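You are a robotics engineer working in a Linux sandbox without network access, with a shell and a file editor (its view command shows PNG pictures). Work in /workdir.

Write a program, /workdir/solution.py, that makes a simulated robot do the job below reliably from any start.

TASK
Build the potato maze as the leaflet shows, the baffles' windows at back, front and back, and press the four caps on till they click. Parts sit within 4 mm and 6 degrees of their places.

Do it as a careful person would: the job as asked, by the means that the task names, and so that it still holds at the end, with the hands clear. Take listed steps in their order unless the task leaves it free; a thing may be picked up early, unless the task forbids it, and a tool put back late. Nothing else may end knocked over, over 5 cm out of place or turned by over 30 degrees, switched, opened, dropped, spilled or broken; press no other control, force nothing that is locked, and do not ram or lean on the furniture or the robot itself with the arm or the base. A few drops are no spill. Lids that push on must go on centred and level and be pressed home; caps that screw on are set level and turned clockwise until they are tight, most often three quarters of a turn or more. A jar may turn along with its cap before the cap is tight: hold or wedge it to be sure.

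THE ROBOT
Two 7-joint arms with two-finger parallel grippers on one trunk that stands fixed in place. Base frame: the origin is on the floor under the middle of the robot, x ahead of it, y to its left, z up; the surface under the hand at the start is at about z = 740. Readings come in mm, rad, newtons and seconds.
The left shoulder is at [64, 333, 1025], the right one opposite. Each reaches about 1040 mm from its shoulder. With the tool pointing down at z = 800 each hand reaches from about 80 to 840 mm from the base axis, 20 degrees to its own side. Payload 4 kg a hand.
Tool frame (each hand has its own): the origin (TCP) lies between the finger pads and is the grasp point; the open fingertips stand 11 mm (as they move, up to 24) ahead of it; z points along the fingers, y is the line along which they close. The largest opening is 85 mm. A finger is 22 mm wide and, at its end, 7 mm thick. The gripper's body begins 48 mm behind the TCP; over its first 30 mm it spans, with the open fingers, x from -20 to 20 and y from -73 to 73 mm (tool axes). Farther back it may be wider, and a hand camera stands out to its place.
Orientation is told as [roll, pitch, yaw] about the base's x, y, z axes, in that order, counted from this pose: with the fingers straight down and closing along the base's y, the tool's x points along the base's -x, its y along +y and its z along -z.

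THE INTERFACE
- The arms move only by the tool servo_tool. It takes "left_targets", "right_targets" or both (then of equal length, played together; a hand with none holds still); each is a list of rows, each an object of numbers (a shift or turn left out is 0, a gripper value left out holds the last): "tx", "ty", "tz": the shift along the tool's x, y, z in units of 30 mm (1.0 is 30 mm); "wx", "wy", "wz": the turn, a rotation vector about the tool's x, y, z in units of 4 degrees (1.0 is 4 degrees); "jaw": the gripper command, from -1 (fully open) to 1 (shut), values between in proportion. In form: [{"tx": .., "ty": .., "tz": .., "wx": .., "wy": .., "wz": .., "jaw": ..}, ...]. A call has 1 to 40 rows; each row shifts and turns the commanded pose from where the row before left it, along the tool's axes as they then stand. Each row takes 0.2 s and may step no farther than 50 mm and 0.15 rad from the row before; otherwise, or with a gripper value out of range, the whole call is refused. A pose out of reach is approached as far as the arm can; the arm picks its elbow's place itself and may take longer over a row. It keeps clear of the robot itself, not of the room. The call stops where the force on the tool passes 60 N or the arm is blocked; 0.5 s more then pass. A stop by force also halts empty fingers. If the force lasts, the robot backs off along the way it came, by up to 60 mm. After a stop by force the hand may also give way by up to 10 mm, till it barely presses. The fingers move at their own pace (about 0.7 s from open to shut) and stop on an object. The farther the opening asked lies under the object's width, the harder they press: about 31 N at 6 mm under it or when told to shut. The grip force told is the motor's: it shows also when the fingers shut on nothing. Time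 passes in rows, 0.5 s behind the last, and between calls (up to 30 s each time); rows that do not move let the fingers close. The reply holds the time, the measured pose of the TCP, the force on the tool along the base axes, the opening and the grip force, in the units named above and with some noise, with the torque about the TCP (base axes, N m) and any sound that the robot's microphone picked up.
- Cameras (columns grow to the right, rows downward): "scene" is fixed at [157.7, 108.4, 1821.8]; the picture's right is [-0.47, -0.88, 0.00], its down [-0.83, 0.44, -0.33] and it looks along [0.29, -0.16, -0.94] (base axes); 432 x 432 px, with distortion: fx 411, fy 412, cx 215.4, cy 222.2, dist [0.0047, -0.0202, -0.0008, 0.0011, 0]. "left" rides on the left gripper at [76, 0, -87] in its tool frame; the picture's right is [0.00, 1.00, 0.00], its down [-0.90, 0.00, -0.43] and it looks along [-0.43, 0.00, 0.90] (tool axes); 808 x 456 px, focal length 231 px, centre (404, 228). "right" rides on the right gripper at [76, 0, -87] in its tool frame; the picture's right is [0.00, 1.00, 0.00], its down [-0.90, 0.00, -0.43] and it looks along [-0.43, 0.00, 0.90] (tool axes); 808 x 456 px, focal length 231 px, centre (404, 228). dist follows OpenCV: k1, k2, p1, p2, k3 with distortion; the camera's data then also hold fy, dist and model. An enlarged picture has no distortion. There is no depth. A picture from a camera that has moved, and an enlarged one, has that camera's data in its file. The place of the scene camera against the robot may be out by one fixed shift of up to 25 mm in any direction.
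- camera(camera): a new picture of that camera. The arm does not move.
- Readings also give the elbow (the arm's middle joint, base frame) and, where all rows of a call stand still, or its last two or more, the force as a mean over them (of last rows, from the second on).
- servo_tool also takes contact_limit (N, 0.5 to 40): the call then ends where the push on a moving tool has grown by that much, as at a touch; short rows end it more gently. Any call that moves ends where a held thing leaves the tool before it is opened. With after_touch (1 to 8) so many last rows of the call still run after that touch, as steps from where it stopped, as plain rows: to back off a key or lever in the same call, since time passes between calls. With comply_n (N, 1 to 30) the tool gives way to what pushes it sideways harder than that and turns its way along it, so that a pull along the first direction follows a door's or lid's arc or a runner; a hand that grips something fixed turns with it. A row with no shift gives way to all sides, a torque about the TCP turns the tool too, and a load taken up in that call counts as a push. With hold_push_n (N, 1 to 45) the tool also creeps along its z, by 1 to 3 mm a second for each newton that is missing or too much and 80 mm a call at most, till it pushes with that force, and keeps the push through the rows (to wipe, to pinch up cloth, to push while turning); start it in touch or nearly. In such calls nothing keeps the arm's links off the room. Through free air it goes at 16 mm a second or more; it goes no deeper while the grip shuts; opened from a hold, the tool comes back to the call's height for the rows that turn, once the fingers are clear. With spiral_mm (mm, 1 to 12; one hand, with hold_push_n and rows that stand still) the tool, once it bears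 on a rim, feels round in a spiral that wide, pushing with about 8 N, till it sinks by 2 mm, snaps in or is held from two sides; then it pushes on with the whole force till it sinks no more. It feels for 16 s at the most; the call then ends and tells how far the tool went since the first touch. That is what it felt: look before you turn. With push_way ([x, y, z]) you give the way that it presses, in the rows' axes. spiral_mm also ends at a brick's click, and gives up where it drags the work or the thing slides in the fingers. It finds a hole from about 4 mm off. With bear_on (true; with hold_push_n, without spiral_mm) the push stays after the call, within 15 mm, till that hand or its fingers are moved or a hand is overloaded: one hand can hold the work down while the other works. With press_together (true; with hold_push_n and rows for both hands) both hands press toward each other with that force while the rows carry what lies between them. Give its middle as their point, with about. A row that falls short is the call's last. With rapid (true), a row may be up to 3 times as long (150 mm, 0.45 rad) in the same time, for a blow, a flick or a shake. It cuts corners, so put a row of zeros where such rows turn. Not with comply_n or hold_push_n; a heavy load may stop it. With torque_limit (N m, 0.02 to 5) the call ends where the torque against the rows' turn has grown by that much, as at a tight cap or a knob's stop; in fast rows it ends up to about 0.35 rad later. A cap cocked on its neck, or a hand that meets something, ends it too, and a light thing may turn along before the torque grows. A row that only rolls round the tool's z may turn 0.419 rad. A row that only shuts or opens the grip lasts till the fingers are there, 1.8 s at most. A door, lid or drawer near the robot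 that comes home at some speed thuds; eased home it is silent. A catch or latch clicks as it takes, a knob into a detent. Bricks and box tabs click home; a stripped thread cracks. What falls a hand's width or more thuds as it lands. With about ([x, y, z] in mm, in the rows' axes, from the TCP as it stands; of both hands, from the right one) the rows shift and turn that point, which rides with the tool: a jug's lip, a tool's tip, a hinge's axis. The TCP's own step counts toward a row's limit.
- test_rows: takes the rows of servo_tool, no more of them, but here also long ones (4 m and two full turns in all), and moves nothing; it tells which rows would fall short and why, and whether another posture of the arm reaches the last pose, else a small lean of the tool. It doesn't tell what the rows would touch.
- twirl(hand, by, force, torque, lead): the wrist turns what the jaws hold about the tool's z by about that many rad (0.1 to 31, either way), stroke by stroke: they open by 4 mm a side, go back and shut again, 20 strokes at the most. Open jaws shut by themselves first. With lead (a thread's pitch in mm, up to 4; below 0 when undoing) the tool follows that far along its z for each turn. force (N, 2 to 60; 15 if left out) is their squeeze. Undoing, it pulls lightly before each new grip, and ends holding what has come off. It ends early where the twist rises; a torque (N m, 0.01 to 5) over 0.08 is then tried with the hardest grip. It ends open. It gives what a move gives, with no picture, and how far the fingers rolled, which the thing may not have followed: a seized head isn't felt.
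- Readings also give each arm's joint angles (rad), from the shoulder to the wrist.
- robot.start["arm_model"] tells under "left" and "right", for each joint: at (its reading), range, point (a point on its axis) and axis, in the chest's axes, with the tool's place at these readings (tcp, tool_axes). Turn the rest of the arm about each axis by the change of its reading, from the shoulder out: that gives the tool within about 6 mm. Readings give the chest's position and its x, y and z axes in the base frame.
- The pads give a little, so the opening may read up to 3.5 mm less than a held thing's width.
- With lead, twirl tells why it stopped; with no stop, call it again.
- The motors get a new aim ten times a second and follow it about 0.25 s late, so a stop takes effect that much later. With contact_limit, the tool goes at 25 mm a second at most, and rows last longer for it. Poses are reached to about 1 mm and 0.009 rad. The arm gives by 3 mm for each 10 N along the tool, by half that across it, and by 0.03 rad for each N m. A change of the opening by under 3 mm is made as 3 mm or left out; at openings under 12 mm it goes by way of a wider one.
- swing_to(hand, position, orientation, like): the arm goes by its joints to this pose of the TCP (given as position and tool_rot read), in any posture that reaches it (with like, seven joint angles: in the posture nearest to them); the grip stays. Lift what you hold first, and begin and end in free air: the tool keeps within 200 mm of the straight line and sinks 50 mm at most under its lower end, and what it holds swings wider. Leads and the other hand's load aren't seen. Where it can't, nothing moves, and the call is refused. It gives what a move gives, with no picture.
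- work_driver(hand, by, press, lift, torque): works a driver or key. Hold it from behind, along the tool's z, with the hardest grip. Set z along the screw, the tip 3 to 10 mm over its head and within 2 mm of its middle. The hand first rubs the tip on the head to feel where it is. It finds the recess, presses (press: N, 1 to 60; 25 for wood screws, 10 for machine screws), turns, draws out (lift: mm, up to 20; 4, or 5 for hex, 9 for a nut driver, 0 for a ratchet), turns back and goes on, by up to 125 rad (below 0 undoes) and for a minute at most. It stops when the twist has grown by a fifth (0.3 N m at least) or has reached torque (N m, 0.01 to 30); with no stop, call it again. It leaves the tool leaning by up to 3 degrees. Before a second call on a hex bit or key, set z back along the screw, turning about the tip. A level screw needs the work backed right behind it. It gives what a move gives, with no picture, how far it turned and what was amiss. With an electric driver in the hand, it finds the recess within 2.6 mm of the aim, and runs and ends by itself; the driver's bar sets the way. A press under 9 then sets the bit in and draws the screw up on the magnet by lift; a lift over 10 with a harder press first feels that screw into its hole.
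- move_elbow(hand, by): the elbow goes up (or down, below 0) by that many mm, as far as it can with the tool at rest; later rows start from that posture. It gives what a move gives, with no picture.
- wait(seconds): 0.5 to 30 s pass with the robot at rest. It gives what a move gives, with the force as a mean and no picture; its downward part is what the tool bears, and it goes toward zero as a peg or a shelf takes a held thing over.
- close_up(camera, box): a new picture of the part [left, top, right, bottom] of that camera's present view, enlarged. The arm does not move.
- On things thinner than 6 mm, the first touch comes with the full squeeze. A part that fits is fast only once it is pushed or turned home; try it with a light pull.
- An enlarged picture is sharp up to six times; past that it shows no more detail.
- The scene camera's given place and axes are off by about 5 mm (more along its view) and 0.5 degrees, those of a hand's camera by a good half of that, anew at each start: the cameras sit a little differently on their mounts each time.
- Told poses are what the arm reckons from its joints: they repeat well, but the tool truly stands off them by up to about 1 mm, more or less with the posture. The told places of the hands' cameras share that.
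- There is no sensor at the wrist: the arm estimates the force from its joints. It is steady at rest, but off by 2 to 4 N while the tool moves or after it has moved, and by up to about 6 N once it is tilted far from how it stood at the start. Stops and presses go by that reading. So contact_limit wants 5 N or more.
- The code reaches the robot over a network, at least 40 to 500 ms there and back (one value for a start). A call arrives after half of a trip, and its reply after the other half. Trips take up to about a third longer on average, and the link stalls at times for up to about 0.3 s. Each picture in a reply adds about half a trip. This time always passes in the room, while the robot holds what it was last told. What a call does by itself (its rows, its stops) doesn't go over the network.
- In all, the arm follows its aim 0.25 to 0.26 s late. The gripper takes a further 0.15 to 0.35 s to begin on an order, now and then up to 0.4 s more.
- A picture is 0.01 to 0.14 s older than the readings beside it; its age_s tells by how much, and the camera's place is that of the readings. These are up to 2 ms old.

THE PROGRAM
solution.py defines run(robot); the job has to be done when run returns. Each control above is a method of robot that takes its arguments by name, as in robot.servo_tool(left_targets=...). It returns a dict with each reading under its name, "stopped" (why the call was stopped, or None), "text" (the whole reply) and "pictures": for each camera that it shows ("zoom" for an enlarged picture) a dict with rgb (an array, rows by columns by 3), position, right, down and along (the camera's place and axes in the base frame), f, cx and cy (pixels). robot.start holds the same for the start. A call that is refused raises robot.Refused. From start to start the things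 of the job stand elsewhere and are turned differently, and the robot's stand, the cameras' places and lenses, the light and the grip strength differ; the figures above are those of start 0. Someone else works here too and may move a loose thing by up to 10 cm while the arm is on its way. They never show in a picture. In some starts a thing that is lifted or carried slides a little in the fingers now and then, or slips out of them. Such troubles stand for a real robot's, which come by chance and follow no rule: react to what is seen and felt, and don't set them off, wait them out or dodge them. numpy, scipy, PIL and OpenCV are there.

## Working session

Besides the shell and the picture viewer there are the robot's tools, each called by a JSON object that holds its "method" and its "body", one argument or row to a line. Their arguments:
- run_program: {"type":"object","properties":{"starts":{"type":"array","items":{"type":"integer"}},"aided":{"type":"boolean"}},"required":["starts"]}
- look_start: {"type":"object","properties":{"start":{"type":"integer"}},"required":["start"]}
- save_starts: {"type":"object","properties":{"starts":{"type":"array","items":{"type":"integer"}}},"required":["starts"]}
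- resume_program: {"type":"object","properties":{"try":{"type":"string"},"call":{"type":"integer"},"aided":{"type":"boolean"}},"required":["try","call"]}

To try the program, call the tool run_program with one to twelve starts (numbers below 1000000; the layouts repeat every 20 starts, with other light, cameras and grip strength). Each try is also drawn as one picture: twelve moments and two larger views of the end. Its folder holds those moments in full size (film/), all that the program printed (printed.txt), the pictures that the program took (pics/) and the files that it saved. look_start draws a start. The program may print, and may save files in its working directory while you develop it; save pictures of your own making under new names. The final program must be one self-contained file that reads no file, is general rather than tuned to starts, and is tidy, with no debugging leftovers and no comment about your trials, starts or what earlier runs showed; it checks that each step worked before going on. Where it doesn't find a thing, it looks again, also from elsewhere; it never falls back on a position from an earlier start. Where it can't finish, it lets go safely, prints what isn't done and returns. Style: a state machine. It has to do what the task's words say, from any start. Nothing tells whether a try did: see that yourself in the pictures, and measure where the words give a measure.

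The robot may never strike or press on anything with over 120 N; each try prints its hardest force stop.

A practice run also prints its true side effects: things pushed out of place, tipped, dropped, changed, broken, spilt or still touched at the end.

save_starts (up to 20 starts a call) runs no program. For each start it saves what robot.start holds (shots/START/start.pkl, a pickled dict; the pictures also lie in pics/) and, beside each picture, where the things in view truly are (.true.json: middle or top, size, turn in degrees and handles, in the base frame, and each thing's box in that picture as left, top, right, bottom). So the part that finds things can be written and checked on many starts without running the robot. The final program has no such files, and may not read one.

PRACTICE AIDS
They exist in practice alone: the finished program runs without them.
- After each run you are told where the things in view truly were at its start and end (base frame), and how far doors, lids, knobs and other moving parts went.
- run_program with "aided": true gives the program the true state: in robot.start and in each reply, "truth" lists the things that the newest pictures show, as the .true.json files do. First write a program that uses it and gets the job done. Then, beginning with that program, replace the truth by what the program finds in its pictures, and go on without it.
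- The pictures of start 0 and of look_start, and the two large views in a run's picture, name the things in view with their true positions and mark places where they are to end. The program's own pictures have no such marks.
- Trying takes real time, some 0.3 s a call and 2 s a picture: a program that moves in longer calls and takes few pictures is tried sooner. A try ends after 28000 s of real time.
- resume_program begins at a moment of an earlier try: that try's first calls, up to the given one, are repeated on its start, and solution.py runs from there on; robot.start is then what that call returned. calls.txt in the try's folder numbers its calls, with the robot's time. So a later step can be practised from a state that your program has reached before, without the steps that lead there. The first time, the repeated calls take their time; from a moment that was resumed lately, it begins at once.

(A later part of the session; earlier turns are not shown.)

View /workdir/v/a.png

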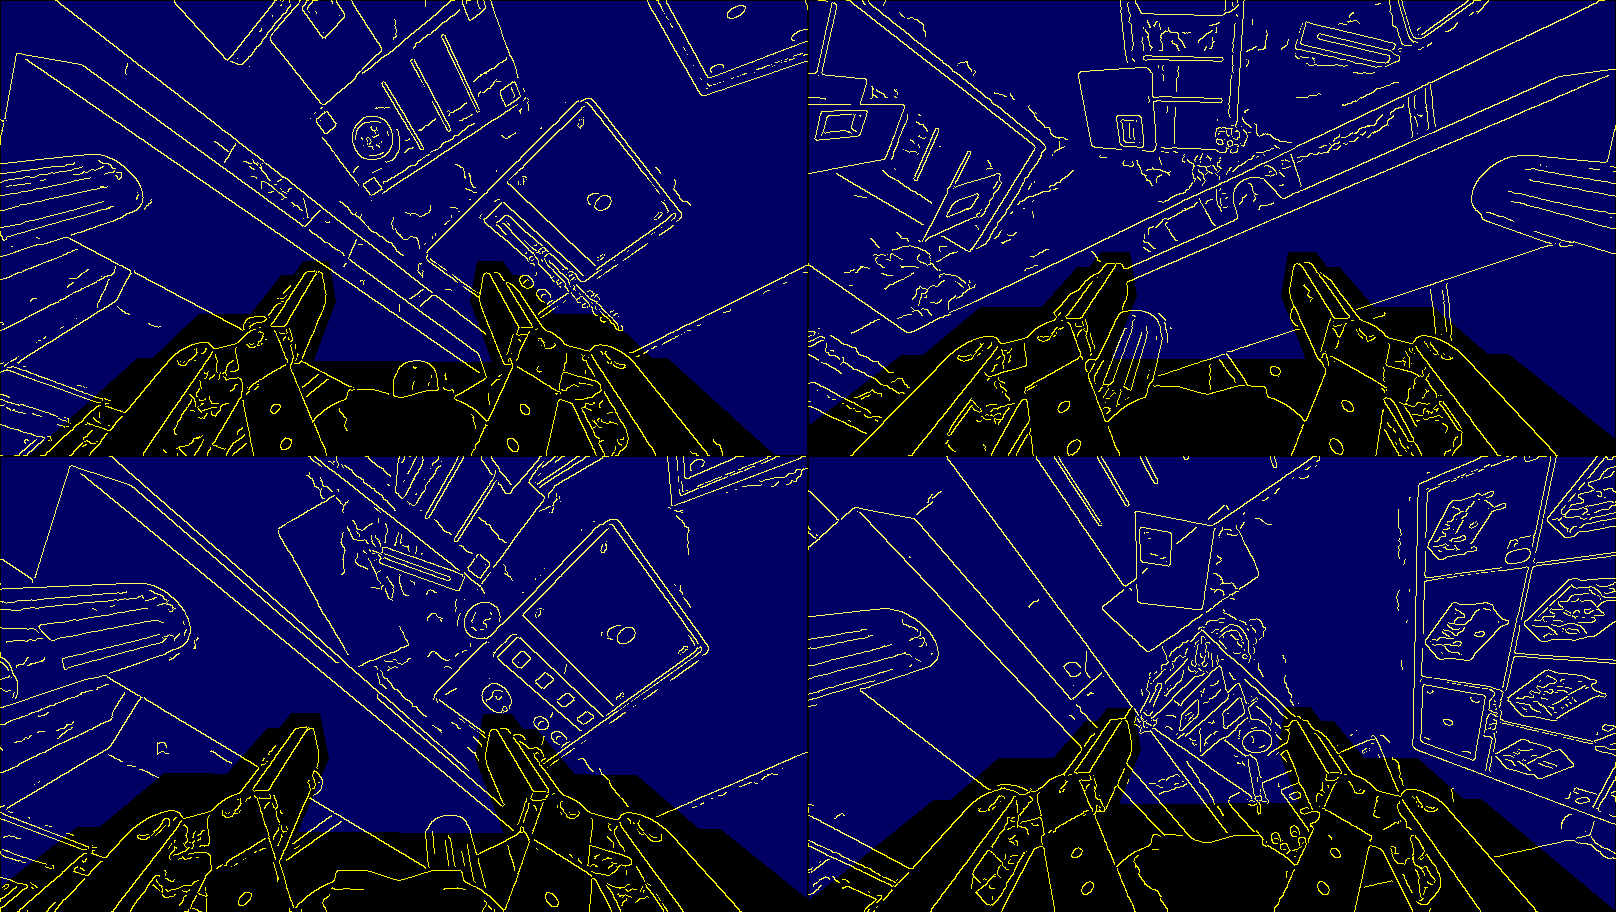

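```bash
cd /workdir && wc -l src/*.py && cat src/a_head.py src/b_geom.py src/c_shapes.py
```

```text
   32 src/a_head.py
   75 src/b_geom.py
  220 src/c_shapes.py
  279 src/d_vision.py
  192 src/e_hand.py
  179 src/f_bench.py
  429 src/g_build.py
 1406 total
"""Builds the potato maze with two arms, guided by the hand cameras."""
import cv2
import numpy as np
from scipy.optimize import least_squares
from scipy.spatial.transform import Rotation

# The robot (mm, rad).
SHOULDERS = {"left": np.array([62.0, 332.0, 1025.0]), "right": np.array([62.0, -332.0, 1025.0])}
UPPER_ARM, FOREARM, WRIST_TO_TCP = 421.0, 314.0, 309.5
POINTING_DOWN = np.diag([1.0, -1.0, -1.0])
CAMERA_PLACE = np.array([76.0, 0.0, -87.0])
CAMERA_AXES = np.array([[0.0, 1.0, 0.0], [-0.9035, 0.0, -0.4287], [-0.4287, 0.0, 0.9035]]).T
CAMERA_SIZE, CAMERA_FOCAL = np.array([808.0, 456.0]), 231.0
WIDEST_TWIST = np.radians(150)
UP = np.array([0.0, 0.0, 1.0])
QUARTER_TURNS = Rotation.create_group("O").as_matrix().round()
TABLE = 740.0
FREE_AIR = TABLE + 162.0  # well above all of the kit

# The kit (mm). The maze's frame lies in the middle of the base's top: the pot is at -x, the back at +y.
BASE_HEIGHT = 24.0
CORNERS = [(-105.0, 50.0), (105.0, 50.0), (105.0, -50.0), (-105.0, -50.0)]
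SLOTS, RECESS_X = (-18.0, 23.0, 64.0), -60.6
SOCKET_DEPTH, SLOT_DEPTH, RECESS_DEPTH = 17.0, 14.0, 6.0
POST_HEIGHT, PIN_HEIGHT, WALL_HEIGHT, BAFFLE_HEIGHT, POT_HEIGHT, SOIL_HEIGHT = 108.0, 16.0, 89.0, 102.0, 37.0, 26.0
LID_THICKNESS, CAP_HEIGHT, TRAY_FLOOR = 4.0, 17.0, 4.0
RACK_HEIGHT, RACK_SLOT_DEPTH, RACK_PITCH = 22.0, 15.0, 40.0
STAND_HEIGHT, STAND_HOLE_DEPTH, STAND_PITCH = 25.0, 16.0, 54.0

# Colours, as the logarithms of red / green and of green / blue.
WOOD, CREAM, BROWN, CLAY = (0.27, 0.19), (0.14, 0.13), (0.33, 0.33), (0.55, 0.13)
RED, GREEN, YELLOW, GREY = (0.98, 0.0), (-0.4, 0.29), (0.28, 0.7), (0.08, -0.05)


# ---------------------------------------------------------------- geometry

def spin(vector):
    return Rotation.from_rotvec(vector).as_matrix()


def rotation_vector(matrix):
    return Rotation.from_matrix(matrix).as_rotvec()


def turn(angle):
    return spin([0.0, 0.0, angle])


def wrap(angle, period=2 * np.pi):
    return (angle + period / 2) % period - period / 2


def heading(vector):
    return float(np.arctan2(vector[1], vector[0]))


def flat_distance(a, b):
    return float(np.hypot(a[0] - b[0], a[1] - b[1]))


class Frame:
    """A rigid pose: a place and three axes, which may be given as a yaw."""

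    def __init__(self, place, axes=0.0):
        self.place = np.array(place, float)
        self.axes = turn(axes) if np.isscalar(axes) else np.array(axes, float)

    @property
    def yaw(self):
        return heading(self.axes[:, 0])

    @property
    def lean(self):
        return float(np.arccos(min(1.0, abs(self.axes[2, 2]))))

    def __matmul__(self, other):
        return Frame(self.at(other.place), self.axes @ other.axes)

    def inverse(self):
        return Frame(-self.axes.T @ self.place, self.axes.T)

    def at(self, points):
        return np.asarray(points, float) @ self.axes.T + self.place

    def local(self, points):
        return (np.asarray(points, float) - self.place) @ self.axes

    def shifted(self, shift):
        return Frame(self.place + shift, self.axes)

    def raised(self, height):
        return self.shifted(height * UP)

    def moved(self, x=0.0, y=0.0, z=0.0, yaw=0.0):
        return self @ Frame([x, y, z], yaw)

    def nudged(self, change):
        """Shifted along and turned about its own axes by the six numbers."""
        return self @ Frame(change[:3], spin(change[3:]))

    def upright(self):
        return Frame(self.place, self.yaw)


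def tool_pose(place, yaw, lean=0.0):
    """Fingers down, the camera on the side of the yaw. A lean swings the fingertips to that side."""
    return Frame(place, turn(yaw) @ spin([0.0, -lean, 0.0]) @ POINTING_DOWN)


# ---------------------------------------------------------------- shapes
# An outline is an array of rows, each a point on an edge and the edge's direction there.
# A box is its lowest and its highest corner.

def polyline(corners, step=2.0):
    rows = []
    for start, end in zip(np.array(corners[:-1], float), np.array(corners[1:], float)):
        length = np.linalg.norm(end - start)
        count = max(1, int(length / step))
        shares = (np.arange(count)[:, None] + 0.5) / count
        rows.append(np.hstack([start + shares * (end - start), np.tile((end - start) / length, (count, 1))]))
    return np.vstack(rows)


def rectangle(x, y, length, width, z=0.0, step=2.0):
    signs = ((-1, -1), (1, -1), (1, 1), (-1, 1), (-1, -1))
    return polyline([(x + a * length / 2, y + b * width / 2, z) for a, b in signs], step)


def circle(x, y, radius, z=0.0, count=36):
    angle = np.arange(count) * 2 * np.pi / count
    cos, sin, zero = np.cos(angle), np.sin(angle), np.zeros(count)
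    return np.stack([x + radius * cos, y + radius * sin, zero + z, -sin, cos, zero], 1)


def box(length, width, low, high, x=0.0, y=0.0):
    return np.array([[x - length / 2, y - width / 2, low], [x + length / 2, y + width / 2, high]])


def lattice(low, high, step=np.inf):
    """Points that fill a box, its corners among them."""
    lines = [np.linspace(a, b, 1 + (b > a) + int((b - a) / step)) for a, b in zip(low, high)]
    return np.stack(np.meshgrid(*lines), -1).reshape(-1, 3)


def lathe(*profile):
    """Points on a convex body of revolution, from its radii at some heights."""
    return np.vstack([circle(0, 0, radius, z, 72)[:, :3] for radius, z in profile])


def silhouette(body, eye, count=48):
    view = body.mean(0) - eye
    axes = Rotation.align_vectors([view], [UP])[0].as_matrix()
    seen = (body - eye) @ axes
    flat = seen[:, :2] / seen[:, 2:]
    hull = cv2.convexHull((1000 * flat).astype(np.float32), returnPoints=False)[:, 0]
    hull = np.r_[hull, hull[0]]
    covered = np.r_[0, np.cumsum(np.linalg.norm(np.diff(flat[hull], axis=0), axis=1))]
    wanted = (np.arange(count) + 0.5) / count * covered[-1]
    side = np.searchsorted(covered, wanted) - 1
    way = np.diff(body[hull], axis=0)[side]
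    points = body[hull[side]] + way * ((wanted - covered[side]) / np.diff(covered)[side])[:, None]
    return np.hstack([points, way / np.linalg.norm(way, axis=1, keepdims=True)])


class Shape:
    """How a kind of thing looks: its sharp edges, its round bodies, the boxes that it fills,
    spots that have its colour, how many turns about its axis leave it the same (0: any),
    and how far the real thing strays from this."""

    def __init__(self, boxes, edges=(), bodies=(), colour=WOOD, spots=(), symmetry=2, roughness=0.15):
        self.boxes, self.bodies, self.roughness = np.array(boxes), bodies, roughness
        self.edges = np.vstack([np.zeros((0, 6)), *edges])
        self.colour, self.spots, self.symmetry = np.array(colour), np.array(spots, float).reshape(-1, 3), symmetry
        self.low, self.high = self.boxes[:, 0].min(0), self.boxes[:, 1].max(0)
        self.corners, self.middle = lattice(self.low, self.high), (self.low + self.high) / 2

    def marked(self, edges=(), bodies=(), colour=None):
        return Shape(self.boxes, [self.edges, *edges], [*self.bodies, *bodies], colour or self.colour, self.spots,
                     self.symmetry, self.roughness)


def panel_shape(length, height, colour):
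    edges = [rectangle(0, 0, length, 4, z, 3.0) for z in (0, height)]
    for x in (-length / 2, length / 2):
        edges += [polyline([(x, y, 0), (x, y, height)], 3.0) for y in (-2, 2)]
        edges += [polyline([(x, -1.2, z), (x, 1.2, z)], 0.4) for z in (0, height)]
    spots = [(x, 0, height) for x in np.linspace(-length / 2 + 5, length / 2 - 5, 12)]
    return Shape([box(length, 4, 0, height)], edges, colour=colour, spots=spots)


def post_shape():
    half, lip, core, top = 9.8, 2.4, 5.0, POST_HEIGHT
    boxes = [box(2 * half, 2 * half, 0, SOCKET_DEPTH), box(2 * core, 2 * core, 0, top), box(7, 7, top, top + PIN_HEIGHT)]
    boxes += [box(half - lip, half - lip, 0, top, a * (half + lip) / 2, b * (half + lip) / 2)
              for a in (-1, 1) for b in (-1, 1)]
    rim = [(-half, -half), (-lip, -half), (-lip, -core), (lip, -core), (lip, -half), (half, -half)]
    side = np.vstack([polyline([(x, y, top) for x, y in rim], 1.2),
                      polyline([(-half, -half, top), (-half, -half, 0)], 4.0),
                      polyline([(-half, -half, 0), (half, -half, 0)], 1.2),
                      polyline([(-lip, -half, top), (-lip, -half, SOCKET_DEPTH), (lip, -half, SOCKET_DEPTH),
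                                (lip, -half, top)], 4.0)])
    edges = [(side.reshape(-1, 3) @ turn(k * np.pi / 2)).reshape(-1, 6) for k in range(4)]
    spots = [(x, y, top) for x in (-6, 6) for y in (-6, 6)]
    pin = lathe((3.5, top), (3.5, top + 11), (1.65, top + PIN_HEIGHT))
    return Shape(boxes, edges + [circle(0, 0, 1.65, top + PIN_HEIGHT, 48)], [pin], spots=spots, symmetry=4)


def grid(length, width, z):
    return [(x * length, y * width, z) for x in np.linspace(-0.5, 0.5, 6) for y in np.linspace(-0.5, 0.5, 4)]


BAFFLE = panel_shape(90, BAFFLE_HEIGHT, GREY)
WINDOW_WALL, SHORT_WALL = panel_shape(88, WALL_HEIGHT, YELLOW), panel_shape(88, WALL_HEIGHT, GREEN)
LONG_WALL, PANE = panel_shape(198, WALL_HEIGHT, GREEN), panel_shape(198, WALL_HEIGHT, CREAM)
RACK_ORDER = (WINDOW_WALL, BAFFLE, BAFFLE, BAFFLE, SHORT_WALL, PANE, LONG_WALL)
POST = post_shape()
BASE = Shape([box(244, 134, -BASE_HEIGHT, 0)],
             [rectangle(0, 0, 241.8, 131.9, step=5.0), circle(RECESS_X, 0, 23.3)]
             + [rectangle(x, y, 20, 20) for x, y in CORNERS] + [rectangle(x, 0, 4.4, 90.6, step=3.0) for x in SLOTS],
             spots=grid(200, 70, 0), symmetry=1)
RACK = Shape([box(224, 278, -RACK_HEIGHT, 0)],
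             [rectangle(0, 0, 224, 279, step=4.0)]
             + [rectangle(0, (k - 3) * RACK_PITCH, 2 * shape.high[0] + 2, 5, step=4.0)
                for k, shape in enumerate(RACK_ORDER)],
             colour=CREAM, spots=grid(200, 250, 0), symmetry=1)
STAND = Shape([box(221, 40, -STAND_HEIGHT, 0)],
              [rectangle(0, 0, 221, 40)] + [rectangle((k - 1.5) * STAND_PITCH, 0, 20.8, 20.8) for k in range(4)],
              spots=[(x, y, 0) for x in np.linspace(-105, 105, 9) for y in (-15, 15)], symmetry=1)
POT = Shape([box(54, 54, 0, POT_HEIGHT)], [circle(0, 0, 27, POT_HEIGHT), circle(0, 0, 23.8, POT_HEIGHT)],
            [lathe((20.7, 0), (27, POT_HEIGHT))], CLAY, circle(0, 0, 25.5, POT_HEIGHT, 24)[:, :3], 0)
POTATO = Shape([box(37, 37, 0, 35), box(24, 24, 35, 44), box(10, 10, 44, 55)], (),
               [lathe((13.5, 0), (17.2, 6), (19.2, 14), (19.2, 24), (17.6, 33), (14.8, 39), (10.5, 43), (3, 46))],
               BROWN, circle(0, 0, 12, 30, 12)[:, :3], 0, roughness=1.0)
LID = Shape([box(240, 130, 0, LID_THICKNESS), box(23, 23, LID_THICKNESS, 27)],
            [rectangle(0, 0, 240, 130, z, 4.0) for z in (0, LID_THICKNESS)]
            + [circle(x, y, 4.75, LID_THICKNESS, 20) for x, y in CORNERS],
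            colour=GREEN, spots=grid(190, 110, LID_THICKNESS))
CAP = Shape([box(20, 20, 0, CAP_HEIGHT)], (), [lathe((9.3, 0), (10, 1.2), (10, 14.8), (9.3, 16.4), (7.8, CAP_HEIGHT))],
            RED, circle(0, 0, 5, CAP_HEIGHT - 3, 8)[:, :3], 0)


def panel_marks(shape, *windows):
    """The cut corners of the foot and the windows, each a middle and a side, on both faces."""
    end, marks = shape.high[0], []
    for y in (-2, 2):
        marks += [polyline([(side * (end - 1.9), y, 0.6), (side * (end - 0.6), y, 1.9)], 0.3) for side in (-1, 1)]
        marks += [rectangle(x, z, side, side, y, 3.0)[:, [0, 2, 1, 3, 5, 4]] for x, z, side in windows]
    return marks


# The parts with the marks that tell which way up they lie.
MARKED = {BAFFLE: BAFFLE.marked(panel_marks(BAFFLE, (21.8, 70, 34.6), (21.8, 70, 27.5))),
          WINDOW_WALL: WINDOW_WALL.marked(panel_marks(WINDOW_WALL, (0, 54, 34))),
          SHORT_WALL: SHORT_WALL.marked(panel_marks(SHORT_WALL)), LONG_WALL: LONG_WALL.marked(panel_marks(LONG_WALL)),
          PANE: PANE.marked(panel_marks(PANE), colour=(0.13, 0.03)), POST: POST, POT: POT,
          LID: LID.marked(bodies=[lathe((11.4, 16), (11.4, 25), (9.5, 27))]),
          POTATO: POTATO.marked(bodies=[lathe((2.8, 46), (2.2, 55))]),
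          CAP: CAP.marked([circle(0, 0, 4.25), circle(0, 0, 9.7)])}


def finger_reach(opening):
    """How far the fingertips stand ahead of the TCP."""
    return float(np.interp(opening, [20, 37, 54, 70, 85], [24, 22.6, 20, 16.5, 11]))


def gripper_shape(opening):
    tip, boxes = finger_reach(opening), [box(30, 76, -78, -48), box(76, 90, -200, -78)]
    for side in (-1, 1):
        for length, width, out, near, far in ((22, 7.5, 0, 0, 38), (16, 9, 7, 8, 45), (28, 24, 6, 40, 60),
                                              (36, 44 - opening / 6, 0, 60, 100)):
            boxes.append(box(length, width, tip - far, tip - near, y=side * (opening / 2 + out + width / 2)))
    return Shape(boxes)


def gripper_skin(opening):
    """Points on the lower faces of the gripper and of its camera."""
    boxes = [*gripper_shape(opening).boxes, box(66, 50, -125, -70, x=72)]
    return np.vstack([lattice([*low[:2], high[2]], high, 10.0) for low, high in boxes])


class Thing:
    """Something of the kit, where it was last seen. It moves along with its holder: another thing or a hand."""

    def __init__(self, name, shape, offset=None, holder=None):
        self.name, self.shape, self.offset, self.holder = name, shape, offset, holder

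    @property
    def pose(self):
        return self.holder.pose @ self.offset if self.holder else self.offset

    @pose.setter
    def pose(self, pose):
        self.offset = self.holder.pose.inverse() @ pose if self.holder else pose

    @property
    def corners(self):
        return self.pose.at(self.shape.corners)

    def pass_to(self, holder):
        pose, self.holder = self.pose, holder
        self.pose = pose

    def distance(self, points):
        local = self.pose.local(points)[..., None, :]
        outside = np.maximum(self.shape.boxes[:, 0] - local, local - self.shape.boxes[:, 1])
        return np.linalg.norm(np.maximum(outside, 0), axis=-1).min(-1)

    def hides(self, points, eye):
        start = self.pose.local(points)[:, None]
        ray = self.pose.local(eye) - start + 1e-9
        first, second = (self.shape.boxes[:, 0] + 0.05 - start) / ray, (self.shape.boxes[:, 1] - 0.05 - start) / ray
        enter, leave = np.minimum(first, second).max(2), np.maximum(first, second).min(2)
        return (np.maximum(enter, 0) < np.minimum(leave, 1)).any(1)

    def outline(self, eye, others, members=()):
        """The edges of the thing, and of these members, that show from the eye, in the thing's own frame."""
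        found = []
        for thing in (self, *members):
            pose, edges = thing.pose, thing.shape.edges
            edges = edges[~thing.hides(pose.at(edges[:, :3]), eye)]
            edges = np.vstack([edges] + [silhouette(body, pose.local(eye)) for body in thing.shape.bodies])
            for other in others:
                if other is not thing:
                    edges = edges[~other.hides(pose.at(edges[:, :3]), eye)]
            frame = self.pose.inverse() @ pose
            found.append(np.hstack([frame.at(edges[:, :3]), edges[:, 3:] @ frame.axes.T]))
        return np.vstack(found)
```

```bash
cd /workdir && cat src/d_vision.py
```

```text
# ---------------------------------------------------------------- pictures

class Picture:
    """A hand camera's picture, with the fingers that stand in it."""

    def __init__(self, data, hand):
        self.hand = hand
        self.focal, self.centre = data["f"], np.array([data["cx"], data["cy"]])
        axes = np.array([data["right"], data["down"], data["along"]]).T
        self.told = Frame(data["position"], Rotation.from_matrix(axes).as_matrix())
        self.light = cv2.GaussianBlur(np.asarray(data["rgb"], np.float32), (0, 0), 0.9) + 12.0
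        self.gripper = Thing("gripper", gripper_shape(hand.width), hand.pose)

    @property
    def camera(self):
        return self.told.nudged(self.hand.mount)

    def project(self, points):
        seen = self.camera.local(points)
        return self.centre + self.focal * seen[..., :2] / np.maximum(seen[..., 2:], 1.0)

    def shows(self, pixels, margin=3.0):
        return np.all((pixels > margin) & (pixels < np.array(self.light.shape[1::-1]) - margin), axis=-1)

    def sample(self, pixels):
        spots = (pixels - 0.5).astype(np.float32)
        return cv2.remap(self.light, spots[..., 0], spots[..., 1], cv2.INTER_LINEAR, borderMode=cv2.BORDER_REPLICATE)

    def visible(self, points, others):
        seen = self.shows(self.project(points))
        for other in [self.gripper, *others]:
            seen &= ~other.hides(points, self.camera.place)
        return seen

    def colours(self, points):
        return np.log(self.sample(self.project(points)[None])[0])

    def edge_peaks(self, pixels, normals, spans, count=5):
        """The strongest edges within each point's span (px): their offsets and their clearness (0 to 1)."""
        span = np.ceil(spans.max())
        steps = np.arange(-span - 1, span + 1.01, 0.5)
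        rays = pixels[:, None] + steps[None, :, None] * normals[:, None]
        along = normals[:, None, ::-1] * [1, -1]
        profile = np.mean([self.sample(rays + k * along) for k in range(-2, 3)], 0)
        slope = np.linalg.norm(profile[:, 2:] - profile[:, :-2], axis=2)
        contrast = np.linalg.norm(np.log(profile[:, 3:-1] / profile[:, 1:-3]), axis=2) / np.sqrt(3)
        before, middle, after = slope[:, :-2], slope[:, 1:-1], slope[:, 2:]
        strength = contrast * ((middle >= before) & (middle > after) & (abs(steps[2:-2]) <= spans[:, None]))
        offsets = steps[2:-2] + 0.25 * (before - after) / np.minimum(before - 2 * middle + after, -1e-6)
        best = np.argsort(-strength, 1)[:, :count]
        offsets, strength = np.take_along_axis(offsets, best, 1), np.take_along_axis(strength, best, 1)
        floor = np.maximum(0.025, 0.15 * strength[:, :1])
        return np.clip(offsets, -span, span), strength ** 3 / (strength ** 3 + floor ** 3)

    def edge_distances(self):
        """For eight directions across an edge, how far (px) each pixel lies from such an edge."""
        view = cv2.GaussianBlur(np.sqrt(self.light), (0, 0), 0.7)
        field = ((np.gradient(view, axis=1) + 1j * np.gradient(view, axis=0)) ** 2).sum(2)
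        field = cv2.GaussianBlur(field.real, (0, 0), 1.2) + 1j * cv2.GaussianBlur(field.imag, (0, 0), 1.2)
        slope = 100 * np.sqrt(field / np.quantile(abs(field), 0.35))
        edges = cv2.Canny(np.int16(slope.real), np.int16(slope.imag), 200, 330, L2gradient=True) > 0
        gaps = [~edges | (abs(wrap(np.angle(field) - k * np.pi / 4)) > 0.6) for k in range(8)]
        return np.array([cv2.distanceTransform(np.uint8(gap), cv2.DIST_L2, 3) for gap in gaps])

    def uncovered(self, things):
        """The pixels that show neither the gripper nor any of the things."""
        free = np.ones(self.light.shape[:2], np.uint8)
        for thing in (self.gripper, *things):
            for low, high in thing.shape.boxes:
                pixels = self.project(thing.pose.at(lattice(low - 3, high + 3)))
                cv2.fillConvexPoly(free, cv2.convexHull(np.int32(np.clip(pixels, -1e4, 1e4))), 0)
        return np.pad(free[1:-1, 1:-1], 1)

    def plan_view(self, centre, z, half, step):
        """On a level square around the centre: the edges' directions (doubled angles, as complex numbers),
        the same counted from the direction that upright edges take there, and the colours."""
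        line = np.arange(-2 * half, 2 * half + 1) * step / 2
        points = np.stack(np.meshgrid(centre[0] + line, centre[1] + line, [z], indexing="ij"), -1)[:, :, 0]
        pixels = self.project(points)
        view = cv2.GaussianBlur(np.log(self.sample(pixels)), (0, 0), 0.7)
        slope = np.gradient(view, axis=0) + 1j * np.gradient(view, axis=1)
        field = (slope ** 2).mean(2) / ((abs(slope) ** 2).mean(2) + 0.03 ** 2) * self.shows(pixels)
        field = (cv2.GaussianBlur(field.real, (0, 0), 1.3) + 1j * cv2.GaussianBlur(field.imag, (0, 0), 1.3))[::2, ::2]
        outward = (points[::2, ::2] - self.camera.place) @ [1, -1j, 0]
        upright = field * outward ** 2 / (abs(outward) ** 2 + 30 ** 2)
        return field.astype(np.complex64), upright.real, np.where(self.shows(pixels)[..., None], view, 0)[::2, ::2]


def colour_match(colours, colour):
    return np.exp(-((-np.diff(colours) - colour) ** 2).sum(-1) / (2 * 0.17 ** 2))


def best_change(offsets, clearness, slopes, blur, reach, start):
    """The change, in standard deviations, that lays the most outline points on edges. Many starts
    climb while the edges are sharpened from the reach down to their own blur; the best one remains.
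    Points count for more where few others tell the same, as at the ends of a long thing."""
    changes = start[None]
    if reach.max() > 1.5:
        changes = np.vstack([changes, np.random.default_rng(0).normal(size=(255, len(start)))])
    leverage = (slopes * np.linalg.solve(slopes.T @ slopes + np.eye(len(start)), slopes.T).T).sum(1)
    trust = min(0.1, 15.0 / len(slopes)) * np.clip(leverage / leverage.mean(), 0.5, 8.0)
    for width in [*np.geomspace(reach / 4, 0.2, 6), 0, 0]:
        sigma = np.hypot(blur, width)
        misses = offsets - ((changes - start) @ slopes.T)[..., None]
        likeness = clearness * np.exp(-0.5 * (misses / sigma[:, None]) ** 2)
        score = likeness.max(2) @ trust - 0.1 * (changes ** 2).sum(1)
        keep = np.argsort(-score)[:max(1, len(changes) // 2)]
        changes, likeness, misses = changes[keep], likeness[keep] * (trust / sigma ** 2)[:, None], misses[keep]
        curvature = (likeness.sum(2)[:, None] * slopes.T) @ slopes + np.eye(len(start))
        pull = (likeness * misses).sum(2) @ slopes - changes
        changes = changes + np.linalg.solve(curvature, pull[..., None])[..., 0]
    return changes[0]


def fit(thing, pictures, spread, others=(), pivot=None):
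    """Moves the thing until its outline lies on the pictures' edges, and returns the share that does.
    The spread tells how far it may shift along and turn about the pivot's axes; six more numbers
    let the camera's mount change too."""
    pivot, hand = pivot or thing.pose, pictures[0].hand
    held, mount = pivot.inverse() @ thing.pose, hand.mount
    scale = np.diag(np.r_[spread, np.zeros(12 - len(spread))])[np.flatnonzero(spread)]
    change = np.zeros(len(scale))
    members = [other for other in others if other.holder is thing and other.shape in (POST, LID)]

    def apply(values):
        thing.pose, hand.mount = pivot.nudged((values @ scale)[:6]) @ held, mount + (values @ scale)[6:]

    def measure(picture, leeway):
        edges = thing.outline(picture.camera.place, [picture.gripper, *others], members)
        edges = edges[picture.shows(picture.project(thing.pose.at(edges[:, :3])))]
        if not len(edges):
            return None
        points = thing.pose.at(edges[:, :3])
        pixels, size = picture.project(points), picture.camera.local(points)[:, 2:] / picture.focal
        normals = (picture.project(thing.pose.at(edges[:, :3] + 0.1 * edges[:, 3:])) - pixels)[:, ::-1] * [-1, 1]
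        normals /= np.linalg.norm(normals, axis=1, keepdims=True) + 1e-9
        slopes = []
        for step in 0.01 * np.eye(len(change)):
            apply(change + step)
            slopes.append(((picture.project(thing.pose.at(edges[:, :3])) - pixels) * normals).sum(1) / 0.01)
        apply(change)
        slopes = np.transpose(slopes) * size
        reach = 0.7 + 2 * thing.shape.roughness + leeway * np.linalg.norm(slopes, axis=1)
        offsets, clearness = picture.edge_peaks(pixels, normals, np.clip(reach / size[:, 0], 3, 120))
        return offsets * size, clearness, slopes, np.hypot(thing.shape.roughness, 0.5 * size[:, 0]), reach

    for leeway in (2.5, 0.0, 0.0):
        found = [rows for rows in (measure(picture, leeway) for picture in pictures) if rows]
        if sum(len(rows[0]) for rows in found) < 12:
            apply(0 * change)
            return 0.0
        offsets, clearness, slopes, blur, reach = map(np.concatenate, zip(*found))
        step = best_change(offsets, clearness, slopes, blur, reach, change) - change
        change += step
        apply(change)
    misses = offsets - (slopes @ step)[:, None]
    return float((clearness * (abs(misses) < 0.25 + 1.5 * blur[:, None])).max(1).mean())


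def search(things, picture, centre, radius, yaws, count=3):
    """The poses within the radius where the first thing, with the others that it bears, best matches the picture."""
    lead, step = things[0], 3.0 if radius > 100 and len(yaws) > 1 else 2.0
    edges, spots = lead.outline(lead.pose.at(1e5 * UP), things, things[1:]), []
    for thing in things:
        frame = lead.pose.inverse() @ thing.pose
        spots += [(frame.at(spot), thing.shape.colour) for spot in thing.shape.spots]
    edges = edges[(abs(edges[:, 5]) < 0.5) | ((edges[:, 2] > 10) & (np.round(edges[:, 2] / 4) % 6 == 0))]
    edges = edges[::1 + len(edges) // 160]
    cells = int(radius / step)
    margin = int(np.hypot(edges[:, 0], edges[:, 1]).max() / step) + 2
    views, matches, best = {}, {}, []

    def window(image, point):
        x, y = margin + np.round(point[:2] / step).astype(int)
        return image[x:x + 2 * cells + 1, y:y + 2 * cells + 1]

    def view(point):
        z = 4 * round(point[2] / 4)
        if z not in views:
            views[z] = picture.plan_view(centre, lead.pose.place[2] + z, cells + margin, step)
        return views[z]

    def match(point, colour):
        key = (round(point[2] / 4), *colour)
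        if key not in matches:
            matches[key] = colour_match(view(point)[2], colour)
        return matches[key]

    def agreement(row):
        if abs(row[5]) > 0.5:
            return -window(view(row)[1], row)
        return -(window(view(row)[0], row) * complex(row[3], -row[4]) ** 2).real

    for yaw in yaws:
        turned = (edges.reshape(-1, 3) @ turn(yaw).T).reshape(-1, 6)
        score = sum(map(agreement, turned)) / len(edges)
        if spots:
            score *= 0.2 + sum(window(match(spot, colour), turn(yaw) @ spot) for spot, colour in spots) / len(spots)
        for _ in range(count):
            x, y = np.unravel_index(np.argmax(score), score.shape)
            place = [centre[0] + (x - cells) * step, centre[1] + (y - cells) * step, lead.pose.place[2]]
            best.append((float(score[x, y]), Frame(place, yaw)))
            score[max(0, x - 5):x + 6, max(0, y - 5):y + 6] = -1
    poses = []
    for score, pose in sorted(best, key=lambda item: -item[0]):
        if len(poses) < count and not any(flat_distance(pose.place, other.place) < 12
                                          and abs(wrap(pose.yaw - other.yaw)) < 0.2 for _, other in poses):
            poses.append((score, pose))
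    return poses


def hunt(shape, pictures, centre, radius, lookalikes, count=8):
    """The poses within the radius, in any attitude, where the shape best matches the pictures.
    Random ones climb towards the edges, which are sharpened while the poorer poses drop out."""
    random, size = np.random.default_rng(0), np.linalg.norm(shape.high - shape.middle)
    edges = shape.edges[random.permutation(len(shape.edges))[:48]] - np.r_[shape.middle, 0, 0, 0]
    bodies = [body[::6] - shape.middle for body in shape.bodies]
    low, high = shape.boxes[np.argmax(np.prod(shape.boxes[:, 1] - shape.boxes[:, 0], axis=1))]
    core = 0.7 * (lattice(low, high, (high - low).max() / 3) - (low + high) / 2) + (low + high) / 2 - shape.middle
    around = np.arange(16) * np.pi / 8
    maps = [(picture, picture.edge_distances(), picture.uncovered(lookalikes), colour_match(np.log(picture.light), shape.colour))
            for picture in pictures]

    def likeness(places, axes, blur):
        (on_edges, coloured), variety = np.zeros((2, 2, len(places))), 0.0
        for picture, distances, free, match in maps:
            def project(points):
                return picture.project(points @ axes.transpose(0, 2, 1) + places[:, None])

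            def cells(pixels):
                return tuple(np.clip(pixels[..., 1 - k], 0, free.shape[k] - 1).astype(int) for k in (0, 1))

            pixels = project(edges[:, :3])
            across = np.angle((project(edges[:, :3] + edges[:, 3:]) - pixels) @ [1j, -1])
            for body in map(project, bodies):
                outermost = np.argmax(body @ [np.cos(around), np.sin(around)], axis=1)
                pixels = np.hstack([pixels, np.take_along_axis(body, outermost[..., None], 1)])
                across = np.hstack([across, np.tile(around, (len(places), 1))])
            rim, inside = cells(pixels), cells(project(core))
            gaps = distances[(np.round(across * 8 / np.pi).astype(int) % 8, *rim)] * picture.camera.local(places)[:, 2:]
            on_edges += np.mean([free[rim] / (1 + (gaps / picture.focal / blur) ** 2), free[rim]], axis=2)
            variety += abs(np.exp(2j * across).mean(1)) / len(maps)
            coloured += np.mean([free[inside] * match[inside], free[inside]], axis=2)
        return on_edges[0] / (on_edges[1] + 0.4) * (0.15 + coloured[0] / (coloured[1] + 0.4)) * (1 - 0.5 * variety ** 4)

    def lowest(axes):
        return (np.vstack([edges[:, :3], *bodies]) @ axes[:, 2].T).min(0)

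    def scatter(number):
        tilts = random.normal(size=(number, 3)) * random.choice([0.0, 0.2, 0.5], (number, 1), p=[0.4, 0.45, 0.15])
        axes = spin(np.outer(random.uniform(0, 2 * np.pi, number), UP)) @ spin(tilts) @ random.choice(QUARTER_TURNS, number)
        levels = TABLE + random.choice([0, 0, 0, 5, 23, 23, 45, 110], number) - lowest(axes)
        return np.c_[centre[:2] + random.uniform(-radius, radius, (number, 2)), levels], axes

    def settle(places, axes, blur, keep):
        score = likeness(places, axes, blur)
        best = np.argsort(-score)[:keep]
        return places[best], axes[best], score[best]

    blur = min(7.0, size / 4)
    places, axes, _ = map(np.concatenate, zip(*(settle(*scatter(5000), blur, 50) for _ in range(int(radius ** 2 / 1500) + 1))))
    for keep in (1200, 500, 200, 100):
        places, axes, score = settle(places, axes, blur, keep)
        for _ in range(25):
            steps = random.normal(size=(2, len(places), 3)) * random.uniform(0, blur, (len(places), 1))
            new_places, new_axes = places + steps[0], axes @ spin(steps[1] / np.maximum(size / 2.5, size - (shape.high - shape.middle)))
            new_places[:, 2] = np.maximum(new_places[:, 2], TABLE - lowest(new_axes))
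            new_score = likeness(new_places, new_axes, blur)
            better = new_score > score
            places[better], axes[better], score[better] = new_places[better], new_axes[better], new_score[better]
        blur = max(1.5, 0.6 * blur)
    found = []
    for k in np.argsort(-score):
        pose = Frame(places[k] - axes[k] @ shape.middle, axes[k])
        if len(found) < count and all(np.linalg.norm(pose.at(shape.middle) - other.at(shape.middle)) > 8 for _, other in found):
            found.append((score[k], pose))
    return found
```

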